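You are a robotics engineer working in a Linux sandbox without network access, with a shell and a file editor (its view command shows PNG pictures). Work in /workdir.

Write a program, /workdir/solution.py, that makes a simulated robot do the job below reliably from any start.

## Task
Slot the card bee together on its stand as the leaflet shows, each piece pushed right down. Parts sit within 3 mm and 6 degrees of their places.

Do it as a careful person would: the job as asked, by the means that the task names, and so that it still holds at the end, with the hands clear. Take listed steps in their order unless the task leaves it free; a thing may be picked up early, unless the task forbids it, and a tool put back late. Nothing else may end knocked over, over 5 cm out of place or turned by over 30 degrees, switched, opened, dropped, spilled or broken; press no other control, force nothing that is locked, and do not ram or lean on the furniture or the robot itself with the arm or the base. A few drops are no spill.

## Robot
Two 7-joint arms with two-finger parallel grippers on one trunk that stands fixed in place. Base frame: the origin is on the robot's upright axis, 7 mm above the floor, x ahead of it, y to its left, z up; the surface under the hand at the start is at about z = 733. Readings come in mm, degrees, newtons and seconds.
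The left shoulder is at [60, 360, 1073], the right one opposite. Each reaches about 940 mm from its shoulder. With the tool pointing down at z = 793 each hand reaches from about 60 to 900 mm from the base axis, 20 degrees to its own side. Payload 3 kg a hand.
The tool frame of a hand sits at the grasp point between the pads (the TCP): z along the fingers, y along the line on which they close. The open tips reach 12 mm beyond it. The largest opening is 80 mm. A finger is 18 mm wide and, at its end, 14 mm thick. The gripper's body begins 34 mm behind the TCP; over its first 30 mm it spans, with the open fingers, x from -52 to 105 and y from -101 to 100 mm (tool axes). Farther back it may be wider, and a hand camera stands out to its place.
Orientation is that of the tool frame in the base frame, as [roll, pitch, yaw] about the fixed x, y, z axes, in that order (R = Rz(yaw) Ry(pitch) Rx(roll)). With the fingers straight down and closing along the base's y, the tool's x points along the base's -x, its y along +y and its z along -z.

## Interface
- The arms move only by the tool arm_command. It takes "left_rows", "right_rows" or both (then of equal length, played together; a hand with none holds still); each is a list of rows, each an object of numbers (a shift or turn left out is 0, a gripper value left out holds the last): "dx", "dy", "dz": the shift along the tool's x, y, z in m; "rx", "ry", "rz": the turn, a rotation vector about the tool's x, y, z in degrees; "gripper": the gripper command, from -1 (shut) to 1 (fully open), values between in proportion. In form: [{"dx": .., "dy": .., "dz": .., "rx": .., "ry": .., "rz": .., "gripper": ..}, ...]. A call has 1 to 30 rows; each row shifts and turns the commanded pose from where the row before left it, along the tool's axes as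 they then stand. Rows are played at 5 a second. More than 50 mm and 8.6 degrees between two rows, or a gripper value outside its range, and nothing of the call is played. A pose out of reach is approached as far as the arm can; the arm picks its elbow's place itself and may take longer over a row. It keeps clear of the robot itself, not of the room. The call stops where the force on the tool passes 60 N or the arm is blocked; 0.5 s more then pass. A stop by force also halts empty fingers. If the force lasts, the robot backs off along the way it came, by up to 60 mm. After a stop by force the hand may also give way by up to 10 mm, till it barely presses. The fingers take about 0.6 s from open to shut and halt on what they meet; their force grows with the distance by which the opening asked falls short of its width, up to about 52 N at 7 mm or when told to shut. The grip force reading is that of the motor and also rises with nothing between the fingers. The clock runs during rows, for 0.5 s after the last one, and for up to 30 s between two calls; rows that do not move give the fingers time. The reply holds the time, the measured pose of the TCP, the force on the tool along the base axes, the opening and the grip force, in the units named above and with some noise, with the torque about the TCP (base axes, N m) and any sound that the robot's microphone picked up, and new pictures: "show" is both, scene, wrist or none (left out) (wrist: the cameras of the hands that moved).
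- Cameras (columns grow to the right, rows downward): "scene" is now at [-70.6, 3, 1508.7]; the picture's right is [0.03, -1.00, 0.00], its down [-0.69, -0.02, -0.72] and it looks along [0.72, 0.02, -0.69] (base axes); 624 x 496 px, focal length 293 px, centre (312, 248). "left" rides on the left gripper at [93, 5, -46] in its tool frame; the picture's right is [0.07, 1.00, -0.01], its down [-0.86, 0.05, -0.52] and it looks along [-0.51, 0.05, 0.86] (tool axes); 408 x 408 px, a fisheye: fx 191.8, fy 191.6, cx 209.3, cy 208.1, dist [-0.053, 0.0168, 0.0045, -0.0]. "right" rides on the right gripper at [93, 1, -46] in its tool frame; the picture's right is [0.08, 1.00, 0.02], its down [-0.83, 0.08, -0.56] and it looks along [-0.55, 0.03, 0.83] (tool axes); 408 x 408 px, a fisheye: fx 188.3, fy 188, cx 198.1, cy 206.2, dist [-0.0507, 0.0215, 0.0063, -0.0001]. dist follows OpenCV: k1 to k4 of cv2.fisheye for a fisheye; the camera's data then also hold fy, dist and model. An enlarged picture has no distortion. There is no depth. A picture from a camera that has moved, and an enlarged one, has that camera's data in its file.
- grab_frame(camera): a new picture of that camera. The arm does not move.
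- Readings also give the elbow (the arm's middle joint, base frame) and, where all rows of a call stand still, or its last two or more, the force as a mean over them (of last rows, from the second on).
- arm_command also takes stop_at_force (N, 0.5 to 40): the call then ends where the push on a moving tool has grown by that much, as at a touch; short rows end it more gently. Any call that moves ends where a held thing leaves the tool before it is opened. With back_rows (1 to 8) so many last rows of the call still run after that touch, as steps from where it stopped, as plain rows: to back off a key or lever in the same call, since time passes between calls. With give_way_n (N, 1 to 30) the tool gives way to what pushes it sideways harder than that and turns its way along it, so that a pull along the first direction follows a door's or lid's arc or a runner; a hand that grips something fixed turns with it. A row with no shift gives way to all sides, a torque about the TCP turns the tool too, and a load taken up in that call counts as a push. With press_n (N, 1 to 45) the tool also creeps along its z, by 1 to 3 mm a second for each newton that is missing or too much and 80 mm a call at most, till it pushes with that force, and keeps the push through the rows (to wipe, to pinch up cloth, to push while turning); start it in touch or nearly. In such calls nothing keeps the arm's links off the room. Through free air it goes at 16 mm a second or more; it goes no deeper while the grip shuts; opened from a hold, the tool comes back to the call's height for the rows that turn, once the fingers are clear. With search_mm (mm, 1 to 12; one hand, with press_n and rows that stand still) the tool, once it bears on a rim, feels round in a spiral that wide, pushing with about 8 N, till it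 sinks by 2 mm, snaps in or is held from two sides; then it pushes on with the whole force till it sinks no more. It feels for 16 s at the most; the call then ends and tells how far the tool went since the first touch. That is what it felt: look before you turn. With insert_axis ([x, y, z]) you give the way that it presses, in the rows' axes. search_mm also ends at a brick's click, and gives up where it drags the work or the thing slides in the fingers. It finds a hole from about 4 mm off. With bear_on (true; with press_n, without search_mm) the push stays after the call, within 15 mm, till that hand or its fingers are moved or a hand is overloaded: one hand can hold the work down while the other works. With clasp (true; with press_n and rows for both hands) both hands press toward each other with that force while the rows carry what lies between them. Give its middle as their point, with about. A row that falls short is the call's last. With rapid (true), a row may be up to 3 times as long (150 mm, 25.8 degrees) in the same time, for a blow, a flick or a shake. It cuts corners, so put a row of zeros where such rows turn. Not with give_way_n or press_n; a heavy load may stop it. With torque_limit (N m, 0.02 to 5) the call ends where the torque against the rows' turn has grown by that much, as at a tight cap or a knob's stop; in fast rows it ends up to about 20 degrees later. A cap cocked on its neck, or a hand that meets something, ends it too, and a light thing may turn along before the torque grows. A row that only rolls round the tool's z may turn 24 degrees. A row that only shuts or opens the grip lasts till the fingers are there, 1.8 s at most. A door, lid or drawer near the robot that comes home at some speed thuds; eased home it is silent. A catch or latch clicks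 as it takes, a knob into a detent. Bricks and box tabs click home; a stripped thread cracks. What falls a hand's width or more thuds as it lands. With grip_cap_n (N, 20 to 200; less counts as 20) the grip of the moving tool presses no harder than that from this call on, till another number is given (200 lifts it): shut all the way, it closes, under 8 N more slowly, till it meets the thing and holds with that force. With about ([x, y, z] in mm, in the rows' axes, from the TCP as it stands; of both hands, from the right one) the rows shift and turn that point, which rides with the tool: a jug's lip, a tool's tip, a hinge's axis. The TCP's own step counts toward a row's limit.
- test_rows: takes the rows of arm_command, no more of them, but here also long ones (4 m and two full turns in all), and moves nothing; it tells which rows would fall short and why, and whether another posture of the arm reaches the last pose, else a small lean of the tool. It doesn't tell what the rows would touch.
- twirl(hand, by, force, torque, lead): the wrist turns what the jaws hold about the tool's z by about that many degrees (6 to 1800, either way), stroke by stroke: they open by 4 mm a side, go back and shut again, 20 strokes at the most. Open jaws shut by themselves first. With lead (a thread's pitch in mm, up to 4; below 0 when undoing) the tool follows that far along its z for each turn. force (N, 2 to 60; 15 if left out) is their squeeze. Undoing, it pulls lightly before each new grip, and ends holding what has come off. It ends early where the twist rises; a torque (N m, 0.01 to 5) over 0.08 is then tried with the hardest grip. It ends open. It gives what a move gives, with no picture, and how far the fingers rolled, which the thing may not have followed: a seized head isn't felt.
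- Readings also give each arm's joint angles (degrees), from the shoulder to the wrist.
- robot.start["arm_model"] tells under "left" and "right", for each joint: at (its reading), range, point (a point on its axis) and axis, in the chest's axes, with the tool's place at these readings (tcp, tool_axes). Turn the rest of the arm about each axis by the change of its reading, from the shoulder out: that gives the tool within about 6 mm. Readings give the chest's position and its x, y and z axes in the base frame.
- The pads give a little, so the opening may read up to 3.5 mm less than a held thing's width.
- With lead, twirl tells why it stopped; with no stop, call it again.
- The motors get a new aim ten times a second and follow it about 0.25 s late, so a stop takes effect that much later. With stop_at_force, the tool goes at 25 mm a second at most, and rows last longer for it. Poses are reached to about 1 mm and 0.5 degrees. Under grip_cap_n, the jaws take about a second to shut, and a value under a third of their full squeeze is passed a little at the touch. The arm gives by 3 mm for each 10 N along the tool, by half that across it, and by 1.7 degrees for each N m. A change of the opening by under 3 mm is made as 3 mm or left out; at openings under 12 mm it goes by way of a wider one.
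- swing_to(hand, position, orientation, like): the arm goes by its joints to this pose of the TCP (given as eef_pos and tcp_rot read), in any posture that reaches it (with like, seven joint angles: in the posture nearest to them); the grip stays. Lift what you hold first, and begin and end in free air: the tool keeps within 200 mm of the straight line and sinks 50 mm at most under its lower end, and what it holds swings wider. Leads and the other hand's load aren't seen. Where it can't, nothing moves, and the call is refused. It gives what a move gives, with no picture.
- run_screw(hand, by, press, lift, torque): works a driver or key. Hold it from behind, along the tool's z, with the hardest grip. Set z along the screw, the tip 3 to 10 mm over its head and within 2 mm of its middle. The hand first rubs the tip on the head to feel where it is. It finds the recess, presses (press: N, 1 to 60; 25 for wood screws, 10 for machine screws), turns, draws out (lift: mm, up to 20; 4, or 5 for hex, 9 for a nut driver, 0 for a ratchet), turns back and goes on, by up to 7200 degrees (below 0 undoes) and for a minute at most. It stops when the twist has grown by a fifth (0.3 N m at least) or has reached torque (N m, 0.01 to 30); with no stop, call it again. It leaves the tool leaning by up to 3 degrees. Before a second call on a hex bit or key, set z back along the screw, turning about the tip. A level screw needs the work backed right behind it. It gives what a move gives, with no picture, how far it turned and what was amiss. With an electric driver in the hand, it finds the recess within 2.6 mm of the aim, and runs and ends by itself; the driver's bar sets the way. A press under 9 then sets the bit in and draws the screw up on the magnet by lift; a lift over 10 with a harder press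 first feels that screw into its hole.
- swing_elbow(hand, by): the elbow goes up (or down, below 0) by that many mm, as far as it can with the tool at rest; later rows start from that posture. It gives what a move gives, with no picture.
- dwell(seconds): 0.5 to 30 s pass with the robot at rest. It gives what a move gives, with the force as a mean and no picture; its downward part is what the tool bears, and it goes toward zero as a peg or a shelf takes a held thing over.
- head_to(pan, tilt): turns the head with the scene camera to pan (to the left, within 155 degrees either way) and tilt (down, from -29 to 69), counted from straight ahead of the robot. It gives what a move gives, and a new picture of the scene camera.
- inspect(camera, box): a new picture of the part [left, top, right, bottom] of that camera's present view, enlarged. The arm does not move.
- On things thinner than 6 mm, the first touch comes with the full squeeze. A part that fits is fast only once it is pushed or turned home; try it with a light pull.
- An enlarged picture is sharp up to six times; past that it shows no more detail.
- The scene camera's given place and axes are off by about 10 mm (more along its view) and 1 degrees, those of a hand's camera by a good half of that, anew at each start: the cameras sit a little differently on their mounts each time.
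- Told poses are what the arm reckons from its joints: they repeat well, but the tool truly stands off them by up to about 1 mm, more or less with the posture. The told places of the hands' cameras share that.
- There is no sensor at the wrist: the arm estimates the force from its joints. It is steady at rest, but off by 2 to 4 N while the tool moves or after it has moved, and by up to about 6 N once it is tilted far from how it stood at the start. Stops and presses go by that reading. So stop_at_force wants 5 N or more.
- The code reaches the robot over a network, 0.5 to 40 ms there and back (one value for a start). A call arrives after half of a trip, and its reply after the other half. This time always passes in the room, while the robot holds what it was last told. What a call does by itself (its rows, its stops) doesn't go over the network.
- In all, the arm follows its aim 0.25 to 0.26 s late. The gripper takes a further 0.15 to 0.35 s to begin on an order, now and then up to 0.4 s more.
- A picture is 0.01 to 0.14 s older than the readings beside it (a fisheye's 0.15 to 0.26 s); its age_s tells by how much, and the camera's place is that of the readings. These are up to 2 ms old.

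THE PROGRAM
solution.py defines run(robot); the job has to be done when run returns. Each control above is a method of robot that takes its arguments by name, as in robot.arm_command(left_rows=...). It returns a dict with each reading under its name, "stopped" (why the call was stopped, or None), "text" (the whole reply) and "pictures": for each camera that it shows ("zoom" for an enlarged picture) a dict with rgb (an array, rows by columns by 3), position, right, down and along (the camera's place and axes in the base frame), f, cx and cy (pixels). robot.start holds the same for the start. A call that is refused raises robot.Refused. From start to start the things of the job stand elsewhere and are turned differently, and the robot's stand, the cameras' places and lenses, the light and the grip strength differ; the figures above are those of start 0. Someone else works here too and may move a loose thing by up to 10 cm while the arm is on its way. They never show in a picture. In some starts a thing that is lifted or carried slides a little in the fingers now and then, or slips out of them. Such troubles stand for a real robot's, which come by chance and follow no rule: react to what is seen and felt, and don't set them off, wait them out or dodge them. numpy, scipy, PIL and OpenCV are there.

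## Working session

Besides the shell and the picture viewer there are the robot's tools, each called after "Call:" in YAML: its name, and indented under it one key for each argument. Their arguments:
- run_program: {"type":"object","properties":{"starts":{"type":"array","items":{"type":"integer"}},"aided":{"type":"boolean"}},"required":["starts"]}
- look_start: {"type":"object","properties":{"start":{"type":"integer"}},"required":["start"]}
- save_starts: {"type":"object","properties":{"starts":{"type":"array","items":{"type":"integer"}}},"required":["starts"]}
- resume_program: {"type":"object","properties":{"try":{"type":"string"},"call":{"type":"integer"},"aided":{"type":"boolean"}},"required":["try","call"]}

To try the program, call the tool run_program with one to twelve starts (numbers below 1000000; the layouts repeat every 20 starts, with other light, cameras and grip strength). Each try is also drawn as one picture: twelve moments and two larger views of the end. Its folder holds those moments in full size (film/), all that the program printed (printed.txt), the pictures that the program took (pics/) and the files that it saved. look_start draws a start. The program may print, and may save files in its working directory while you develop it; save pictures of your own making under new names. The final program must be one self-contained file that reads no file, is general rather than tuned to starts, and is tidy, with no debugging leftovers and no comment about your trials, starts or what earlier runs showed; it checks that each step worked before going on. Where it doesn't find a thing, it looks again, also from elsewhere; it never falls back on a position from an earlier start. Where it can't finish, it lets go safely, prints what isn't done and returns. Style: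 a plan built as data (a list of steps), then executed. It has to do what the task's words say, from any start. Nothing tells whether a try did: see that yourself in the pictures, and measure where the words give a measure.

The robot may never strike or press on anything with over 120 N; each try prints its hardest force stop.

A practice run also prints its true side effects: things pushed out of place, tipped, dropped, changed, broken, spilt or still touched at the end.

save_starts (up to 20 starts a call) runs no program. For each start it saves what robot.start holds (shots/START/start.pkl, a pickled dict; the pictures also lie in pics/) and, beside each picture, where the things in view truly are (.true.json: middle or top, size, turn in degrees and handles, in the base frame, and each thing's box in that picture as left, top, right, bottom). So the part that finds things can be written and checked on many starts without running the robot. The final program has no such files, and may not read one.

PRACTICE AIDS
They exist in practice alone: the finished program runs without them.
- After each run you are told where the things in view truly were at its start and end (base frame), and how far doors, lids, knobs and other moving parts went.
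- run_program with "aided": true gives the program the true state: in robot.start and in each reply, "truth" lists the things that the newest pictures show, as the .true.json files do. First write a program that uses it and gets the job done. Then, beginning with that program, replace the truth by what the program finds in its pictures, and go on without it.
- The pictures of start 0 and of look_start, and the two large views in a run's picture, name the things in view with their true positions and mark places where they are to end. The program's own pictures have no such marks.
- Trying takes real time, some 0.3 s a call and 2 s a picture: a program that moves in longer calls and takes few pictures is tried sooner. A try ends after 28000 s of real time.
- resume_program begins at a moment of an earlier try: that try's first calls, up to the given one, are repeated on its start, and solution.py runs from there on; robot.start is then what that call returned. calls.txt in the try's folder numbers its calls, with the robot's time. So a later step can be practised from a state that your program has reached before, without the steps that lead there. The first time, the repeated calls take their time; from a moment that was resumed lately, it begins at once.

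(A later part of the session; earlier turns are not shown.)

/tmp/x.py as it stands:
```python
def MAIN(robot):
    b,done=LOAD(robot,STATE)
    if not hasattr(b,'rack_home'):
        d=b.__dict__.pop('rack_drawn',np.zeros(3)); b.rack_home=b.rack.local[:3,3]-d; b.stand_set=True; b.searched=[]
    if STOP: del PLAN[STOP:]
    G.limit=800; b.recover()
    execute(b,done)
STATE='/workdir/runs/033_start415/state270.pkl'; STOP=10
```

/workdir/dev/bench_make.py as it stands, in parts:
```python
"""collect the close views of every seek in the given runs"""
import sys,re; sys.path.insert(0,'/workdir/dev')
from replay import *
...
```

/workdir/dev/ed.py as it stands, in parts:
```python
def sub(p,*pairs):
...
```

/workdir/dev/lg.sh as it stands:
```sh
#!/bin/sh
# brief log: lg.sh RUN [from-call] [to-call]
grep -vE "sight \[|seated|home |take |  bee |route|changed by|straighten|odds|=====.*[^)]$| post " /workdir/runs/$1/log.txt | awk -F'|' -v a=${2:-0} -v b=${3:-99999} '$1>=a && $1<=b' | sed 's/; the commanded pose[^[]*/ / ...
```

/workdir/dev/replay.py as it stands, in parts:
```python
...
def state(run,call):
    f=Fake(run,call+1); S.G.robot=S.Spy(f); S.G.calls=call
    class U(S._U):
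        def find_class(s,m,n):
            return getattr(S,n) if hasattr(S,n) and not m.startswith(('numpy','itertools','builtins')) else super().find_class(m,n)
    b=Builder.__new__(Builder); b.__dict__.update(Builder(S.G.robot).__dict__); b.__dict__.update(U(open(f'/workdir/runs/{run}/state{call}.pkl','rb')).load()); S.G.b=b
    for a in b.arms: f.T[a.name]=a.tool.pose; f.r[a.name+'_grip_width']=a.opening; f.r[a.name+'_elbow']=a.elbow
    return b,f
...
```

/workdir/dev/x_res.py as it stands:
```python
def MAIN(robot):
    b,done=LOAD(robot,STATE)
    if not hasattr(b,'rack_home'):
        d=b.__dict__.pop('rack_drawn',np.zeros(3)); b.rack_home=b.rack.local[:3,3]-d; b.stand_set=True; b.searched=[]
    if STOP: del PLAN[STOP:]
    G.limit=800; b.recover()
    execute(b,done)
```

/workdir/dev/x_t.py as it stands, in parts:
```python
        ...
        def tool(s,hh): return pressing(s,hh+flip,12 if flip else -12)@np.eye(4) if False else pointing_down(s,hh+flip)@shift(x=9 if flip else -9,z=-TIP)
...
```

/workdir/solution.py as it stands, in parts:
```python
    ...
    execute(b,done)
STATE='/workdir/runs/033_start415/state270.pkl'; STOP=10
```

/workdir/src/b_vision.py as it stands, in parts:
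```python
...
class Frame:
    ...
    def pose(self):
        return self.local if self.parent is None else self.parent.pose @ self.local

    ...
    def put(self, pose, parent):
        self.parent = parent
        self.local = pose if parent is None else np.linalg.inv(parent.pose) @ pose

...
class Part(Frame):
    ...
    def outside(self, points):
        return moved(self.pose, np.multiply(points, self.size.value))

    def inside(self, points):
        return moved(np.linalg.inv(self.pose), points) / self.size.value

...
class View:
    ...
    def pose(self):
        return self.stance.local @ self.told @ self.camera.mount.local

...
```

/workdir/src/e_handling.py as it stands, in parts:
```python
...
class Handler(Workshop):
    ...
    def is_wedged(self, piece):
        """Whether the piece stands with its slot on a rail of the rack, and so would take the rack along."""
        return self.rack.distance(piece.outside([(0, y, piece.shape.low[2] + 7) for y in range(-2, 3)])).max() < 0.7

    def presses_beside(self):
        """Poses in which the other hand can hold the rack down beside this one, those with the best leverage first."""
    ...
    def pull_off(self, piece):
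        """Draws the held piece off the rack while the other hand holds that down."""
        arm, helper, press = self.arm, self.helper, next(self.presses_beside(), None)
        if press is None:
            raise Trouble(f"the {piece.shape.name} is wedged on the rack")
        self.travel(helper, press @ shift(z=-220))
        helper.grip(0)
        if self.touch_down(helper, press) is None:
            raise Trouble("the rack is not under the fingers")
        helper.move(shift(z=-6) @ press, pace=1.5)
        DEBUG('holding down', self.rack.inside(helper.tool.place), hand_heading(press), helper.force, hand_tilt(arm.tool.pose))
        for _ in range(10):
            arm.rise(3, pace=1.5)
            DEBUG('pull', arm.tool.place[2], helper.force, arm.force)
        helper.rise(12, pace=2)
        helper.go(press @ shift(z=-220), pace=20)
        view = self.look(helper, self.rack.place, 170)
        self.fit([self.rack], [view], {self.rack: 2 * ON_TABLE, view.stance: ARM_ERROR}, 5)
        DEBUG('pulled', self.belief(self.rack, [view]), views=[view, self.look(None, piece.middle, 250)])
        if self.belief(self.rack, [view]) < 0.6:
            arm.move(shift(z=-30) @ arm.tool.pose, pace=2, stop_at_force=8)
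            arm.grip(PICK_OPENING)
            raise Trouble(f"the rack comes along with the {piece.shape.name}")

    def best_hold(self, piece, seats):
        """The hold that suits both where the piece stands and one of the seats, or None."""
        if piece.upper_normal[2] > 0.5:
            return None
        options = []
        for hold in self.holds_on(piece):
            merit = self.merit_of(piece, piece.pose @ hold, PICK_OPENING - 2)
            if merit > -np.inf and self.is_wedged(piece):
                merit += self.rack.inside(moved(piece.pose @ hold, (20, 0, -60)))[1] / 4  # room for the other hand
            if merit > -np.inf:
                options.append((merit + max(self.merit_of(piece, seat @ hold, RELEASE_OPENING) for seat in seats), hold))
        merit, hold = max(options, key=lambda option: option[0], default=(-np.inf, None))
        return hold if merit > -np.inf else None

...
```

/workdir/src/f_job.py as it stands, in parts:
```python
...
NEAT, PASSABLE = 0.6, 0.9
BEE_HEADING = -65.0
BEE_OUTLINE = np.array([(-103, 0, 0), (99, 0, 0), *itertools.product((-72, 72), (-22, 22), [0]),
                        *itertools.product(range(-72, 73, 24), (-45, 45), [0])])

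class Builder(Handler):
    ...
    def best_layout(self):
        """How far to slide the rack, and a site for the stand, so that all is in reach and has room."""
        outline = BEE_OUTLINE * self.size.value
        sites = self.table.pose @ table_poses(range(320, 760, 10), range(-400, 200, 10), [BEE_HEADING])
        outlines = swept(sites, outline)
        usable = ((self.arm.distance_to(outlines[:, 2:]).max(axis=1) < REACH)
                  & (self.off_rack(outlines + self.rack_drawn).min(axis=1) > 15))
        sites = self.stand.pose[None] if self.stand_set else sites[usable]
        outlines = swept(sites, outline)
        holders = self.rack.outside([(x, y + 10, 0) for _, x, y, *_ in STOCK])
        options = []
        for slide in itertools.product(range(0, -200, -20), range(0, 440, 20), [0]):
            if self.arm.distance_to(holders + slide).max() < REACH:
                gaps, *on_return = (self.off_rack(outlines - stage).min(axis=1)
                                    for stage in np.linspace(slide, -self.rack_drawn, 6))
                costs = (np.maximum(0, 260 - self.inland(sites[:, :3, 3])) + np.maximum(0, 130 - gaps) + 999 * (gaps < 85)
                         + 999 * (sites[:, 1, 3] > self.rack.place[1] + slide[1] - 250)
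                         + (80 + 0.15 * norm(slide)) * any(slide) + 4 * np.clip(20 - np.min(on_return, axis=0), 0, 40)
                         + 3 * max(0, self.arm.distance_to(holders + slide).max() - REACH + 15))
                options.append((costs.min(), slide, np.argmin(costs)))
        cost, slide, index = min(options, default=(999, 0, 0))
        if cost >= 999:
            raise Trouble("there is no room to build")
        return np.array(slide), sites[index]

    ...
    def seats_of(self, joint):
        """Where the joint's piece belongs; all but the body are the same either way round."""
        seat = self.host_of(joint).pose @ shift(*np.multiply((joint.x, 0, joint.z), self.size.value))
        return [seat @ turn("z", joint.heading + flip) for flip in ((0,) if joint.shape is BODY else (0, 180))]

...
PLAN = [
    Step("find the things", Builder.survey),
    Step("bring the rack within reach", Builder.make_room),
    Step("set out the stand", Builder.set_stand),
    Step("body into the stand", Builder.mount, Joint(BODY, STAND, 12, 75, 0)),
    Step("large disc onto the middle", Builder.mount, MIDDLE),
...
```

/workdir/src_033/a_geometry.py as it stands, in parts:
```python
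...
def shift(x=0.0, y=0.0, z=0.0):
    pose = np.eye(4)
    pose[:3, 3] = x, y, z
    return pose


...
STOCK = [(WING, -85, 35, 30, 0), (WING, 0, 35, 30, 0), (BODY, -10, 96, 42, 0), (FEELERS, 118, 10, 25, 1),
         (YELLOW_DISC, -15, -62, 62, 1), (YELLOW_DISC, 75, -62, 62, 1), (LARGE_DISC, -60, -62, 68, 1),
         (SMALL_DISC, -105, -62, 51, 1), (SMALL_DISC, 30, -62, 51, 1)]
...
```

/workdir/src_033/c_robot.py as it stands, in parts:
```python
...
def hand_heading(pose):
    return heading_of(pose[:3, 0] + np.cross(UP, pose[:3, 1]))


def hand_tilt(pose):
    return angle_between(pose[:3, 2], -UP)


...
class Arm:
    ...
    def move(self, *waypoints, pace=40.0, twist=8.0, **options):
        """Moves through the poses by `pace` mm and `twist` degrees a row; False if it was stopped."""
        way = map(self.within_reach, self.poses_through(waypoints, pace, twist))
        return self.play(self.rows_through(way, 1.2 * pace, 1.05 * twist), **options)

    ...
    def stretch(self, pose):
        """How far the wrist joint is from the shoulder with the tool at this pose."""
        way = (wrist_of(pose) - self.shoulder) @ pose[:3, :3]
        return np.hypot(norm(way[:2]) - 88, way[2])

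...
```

```bash
cd /workdir && python - <<'E'
import sys
sys.path.insert(0,'dev')
from ed import sub
sub('f_job.py',
'''        holders = self.rack.outside([(x, y + 10, 0) for _, x, y, *_ in STOCK])
''','''        leaning = [WEDGED_ROOM * (piece in self.things and self.is_wedged(piece)) for piece in self.pieces]
        holders = self.rack.outside([(x, y + 10 + more, 0) for (_, x, y, *_), more in zip(STOCK, leaning)])
''',
"BEE_HEADING = -65.0\n","BEE_HEADING = -65.0\nWEDGED_ROOM = 125.0  # at a wedged piece the hand leans this far back, to let the other one hold the rack\n")
sub('e_handling.py',"helper.move(shift(z=-6) @ press, pace=1.5)","helper.move(shift(z=-5) @ helper.tool.pose, pace=1.5)")
E
sh dev/mk.sh; cat > /tmp/t5.py <<'E'
import sys; sys.path.insert(0,'/workdir/dev')
from replay import *
b,f=state('033_start415',44); s,site=b.best_layout(); print(s,site[:2,3])
b,f=state('033_start415',270); p=b.pieces[3]; b.rack.local=shift(*s)@b.rack.local; b.stand.put(site,b.table)
h=b.best_hold(p,b.seats_of(PLAN[9].joint)); b.arm.tool.local=p.pose@h
pr=list(b.presses_beside()); print(b.rack.inside((p.pose@h)[:3,3]),round(hand_heading(p.pose@h)),round(hand_tilt(p.pose@h)),b.arm.stretch(p.pose@h),len(pr),[(b.rack.inside(q[:3,3]),round(hand_heading(q))) for q in pr[:3]])
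E
ls runs/033_start415/state4?.pkl; OMP_NUM_THREADS=1 python /tmp/t5.py
```

```text
runs/033_start415/state44.pkl
runs/033_start415/state46.pkl
[-60 160   0] [ 560. -120.]
[119.6  41.   63.1] 18 1 586.8924682802692 47 [(array([101.3, -54.4,  22.7]), -161), (array([125.1, -54.4,  22.7]), -161), (array([ 33.3, -56.1,  34.7]), -161)]
```

```bash
cd /workdir && sed -i 's|(20, 0, -60)))\[1\] / 4 |(20, 0, -60)))[1] / 2 |' src/e_handling.py && sed -i 's/WEDGED_ROOM = 125.0/WEDGED_ROOM = 100.0/' src/f_job.py && sh dev/mk.sh && OMP_NUM_THREADS=1 python /tmp/t5.py
```

```text
[-40 160   0] [ 560. -120.]
[119.7  46.2  61.9] 18 25 690.2773365943557 96 [(array([ 72. , -24.2,  34.7]), -161), (array([101.3, -24.2,  22.7]), -161), (array([125.1, -24.2,  22.7]), -161)]
```

Call:
run_program:
  starts: [415,408,414]

```text
start 415: the program ran to its end; ended at 785 s after 564 calls; force stops 1, the hardest at 60 N; side effects: none; picture: runs/039_start415/film.png
truly, at the start (base frame, mm): bee stand middle [677.0, -206.0, 752.0], turned -94.0 degrees; card bee body middle [778.0, 146.0, 787.0], turned -73.0 degrees; small black card disc middle [594.0, 182.0, 769.0], turned 108.0 degrees; yellow card disc middle [622.0, 111.0, 775.0], turned 111.0 degrees; large black card disc middle [608.0, 140.0, 779.0], turned 108.0 degrees; yellow card disc middle [650.0, 13.0, 775.0], turned 108.0 degrees; small black card disc middle [636.0, 56.0, 769.0], turned 108.0 degrees; card wing middle [691.0, 194.0, 784.0], turned -72.0 degrees; card wing middle [718.0, 114.0, 784.0], turned -72.0 degrees; card feeler piece middle [744.0, -1.0, 775.0], turned 107.0 degrees; bee parts rack middle [685.0, 103.0, 748.0], turned -72.0 degrees
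truly, at the end (base frame, mm): bee stand middle [563.0, -125.0, 752.0], turned -65.0 degrees; card bee body middle [562.0, -124.0, 793.0], turned -65.0 degrees; small black card disc middle [547.0, -93.0, 812.0], turned 115.0 degrees; yellow card disc middle [558.0, -115.0, 813.0], turned 116.0 degrees; large black card disc middle [568.0, -136.0, 813.0], turned 114.0 degrees; yellow card disc middle [578.0, -157.0, 813.0], turned -65.0 degrees; small black card disc middle [588.0, -179.0, 812.0], turned 115.0 degrees; card wing middle [583.0, -129.0, 860.0], turned -66.0 degrees; card wing middle [553.0, -143.0, 860.0], turned -67.0 degrees; card feeler piece middle [531.0, -58.0, 841.0], turned -66.0 degrees
feelers onto the head: the left arm was stopped on its way

start 408: the program ran to its end; ended at 939 s after 635 calls; force stops 0; side effects: none; picture: runs/039_start408/film.png
truly, at the start (base frame, mm): bee stand middle [627.0, -340.0, 749.0], turned -56.0 degrees; card bee body middle [716.0, -77.0, 783.0], turned -103.0 degrees; small black card disc middle [594.0, 42.0, 765.0], turned 77.0 degrees; yellow card disc middle [572.0, -29.0, 771.0], turned 74.0 degrees; large black card disc middle [592.0, 7.0, 775.0], turned 77.0 degrees; yellow card disc middle [557.0, -110.0, 771.0], turned 86.0 degrees; small black card disc middle [565.0, -80.0, 765.0], turned 77.0 degrees; card wing middle [677.0, 3.0, 780.0], turned -103.0 degrees; card wing middle [659.0, -74.0, 780.0], turned -103.0 degrees; card feeler piece middle [611.0, -175.0, 771.0], turned 77.0 degrees; bee parts rack middle [628.0, -66.0, 746.0], turned -103.0 degrees; bee leaflet middle [875.0, -352.0, 867.0], turned -95.0 degrees
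truly, at the end (base frame, mm): bee stand middle [452.0, -221.0, 749.0], turned -64.0 degrees; card bee body middle [452.0, -221.0, 788.0], turned -64.0 degrees; small black card disc middle [438.0, -191.0, 806.0], turned 116.0 degrees; yellow card disc middle [447.0, -211.0, 806.0], turned 116.0 degrees; large black card disc middle [457.0, -232.0, 807.0], turned 117.0 degrees; yellow card disc middle [466.0, -252.0, 806.0], turned 115.0 degrees; small black card disc middle [476.0, -272.0, 806.0], turned -65.0 degrees; card wing middle [471.0, -224.0, 851.0], turned -64.0 degrees; card wing middle [444.0, -238.0, 851.0], turned -63.0 degrees; card feeler piece middle [422.0, -158.0, 833.0], turned 115.0 degrees
rear yellow disc: the left arm was stopped on its way

start 414: the program ran to its end; ended at 1120 s after 734 calls; force stops 0; side effects: none; picture: runs/039_start414/film.png
truly, at the start (base frame, mm): bee stand middle [738.0, -195.0, 761.0], turned -53.0 degrees; card bee body middle [796.0, 79.0, 796.0], turned -90.0 degrees; small black card disc middle [646.0, 152.0, 778.0], turned 96.0 degrees; yellow card disc middle [655.0, 66.0, 784.0], turned 96.0 degrees; large black card disc middle [650.0, 109.0, 787.0], turned 96.0 degrees; yellow card disc middle [663.0, -20.0, 784.0], turned 96.0 degrees; small black card disc middle [649.0, 34.0, 778.0], turned 89.0 degrees; card wing middle [741.0, 142.0, 793.0], turned -84.0 degrees; card wing middle [749.0, 61.0, 793.0], turned -84.0 degrees; card feeler piece middle [736.0, -64.0, 783.0], turned 82.0 degrees; bee parts rack middle [715.0, 58.0, 757.0], turned -84.0 degrees
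truly, at the end (base frame, mm): bee stand middle [560.0, -122.0, 761.0], turned -65.0 degrees; card bee body middle [560.0, -121.0, 802.0], turned -65.0 degrees; small black card disc middle [546.0, -90.0, 820.0], turned -65.0 degrees; yellow card disc middle [555.0, -111.0, 820.0], turned 115.0 degrees; large black card disc middle [565.0, -132.0, 820.0], turned -65.0 degrees; yellow card disc middle [575.0, -153.0, 820.0], turned 115.0 degrees; small black card disc middle [585.0, -174.0, 820.0], turned -65.0 degrees; card wing middle [579.0, -126.0, 866.0], turned -65.0 degrees; card wing middle [551.0, -139.0, 866.0], turned -65.0 degrees; card feeler piece middle [530.0, -55.0, 848.0], turned 115.0 degrees
large disc onto the middle: the left arm was stopped on its way
rear small disc: the left arm was stopped on its way
rear small disc: the left arm was stopped on its way
```

```bash
cd /workdir && sh dev/lg.sh 039_start415 | grep -A13 "holding" | head -15
```

```text
328|631s holding down [100.9 -23. 22.1] -162.01452795777126 [-3.8 -4.1 9.7] 25.301661467902402
329|635s pull 798.6 [-3.8 -4.1 9.7] [ 3.4 0.7 -7.4]
330|639s pull 801.0 [-3.8 -4.1 9.7] [ 3.2 0.6 -10.8]
331|642s pull 803.5 [-3.8 -4.1 9.7] [ 4.1 0. -12.7]
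332|646s pull 805.7 [-3.8 -4.1 9.7] [ 2.4 -0.3 -14.1]
333|650s pull 809.0 [-3.8 -4.1 9.7] [ 1.9 0.4 -13.8]
334|655s pull 811.5 [-3.8 -4.1 9.7] [ 2.3 0.9 -15.1]
335|659s pull 814.1 [-3.8 -4.1 9.7] [ 1.8 0.3 -16.2]
336|663s pull 816.6 [-3.8 -4.1 9.7] [ 3.2 1.3 -16.7]
337|667s pull 821.3 [-3.8 -4.1 9.7] [ 0.2 1.5 -18.9]
338|669s ! arm_command {} left joints allow a turn about the tool's z of: [70, -280.0] stopped in row 1 (right hand): the force on the tool passed its limit at 60 N (the readings a
338|669s TROUBLE the left arm was stopped on its way
338|669s ===== feelers onto the head (recover)
356|724s refind stand [ 561.7 -120.3 737.1] [0.89, 0.86, 0.96, 0.92, 0.92, 0.91, 0.86] [d029]
```

```bash
cd /workdir && ls && ls src dev && wc -l src/*.py && cat dev/mk.sh dev/res.sh dev/lg.sh
```

```text
dev
pics
runs
shots
solution.py
src
src_032
src_033
start0
tmp
dev:
aided1.py
base.py
bench_make.py
col_fit.py
col_make.py
col_plot.py
ed.py
harness.py
ld.py
lg.sh
mk.sh
mont.py
r2.py
rect.py
refine.py
replay.py
res.sh
sizes.py
src_013
src_020
sv.py
t_cards.py
t_col.py
t_edge.py
t_lay.py
t_pad.py
top.py
truths.py
x_drag.py
x_inject.py
x_res.py
x_t.py

src:
a_geometry.py
b_vision.py
c_robot.py
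d_scene.py
e_handling.py
f_job.py
   331 src/a_geometry.py
   380 src/b_vision.py
   158 src/c_robot.py
   499 src/d_scene.py
   516 src/e_handling.py
   413 src/f_job.py
  2297 total
#!/bin/sh
# dev build: sources + harness + optional test main
cd /workdir && cat src/?_*.py dev/harness.py $@ > solution.py && python -c "import solution"
#!/bin/sh
# res.sh RUN CALL [STOP]
cd /workdir; (cat dev/x_res.py; echo "STATE='/workdir/runs/$1/state$2.pkl'; STOP=${3:-0}") > /tmp/x.py; sh dev/mk.sh /tmp/x.py
#!/bin/sh
# brief log: lg.sh RUN [from-call] [to-call]
grep -vE "sight \[|seated|home |take |  bee |route|changed by|straighten|odds|=====.*[^)]$| post " /workdir/runs/$1/log.txt | awk -F'|' -v a=${2:-0} -v b=${3:-99999} '$1>=a && $1<=b' | sed 's/; the commanded pose[^[]*/ /; s/stops so far: [0-9]*, the hardest at//; s/  */ /g; s/\.0,/,/g' | cut -c1-180
```

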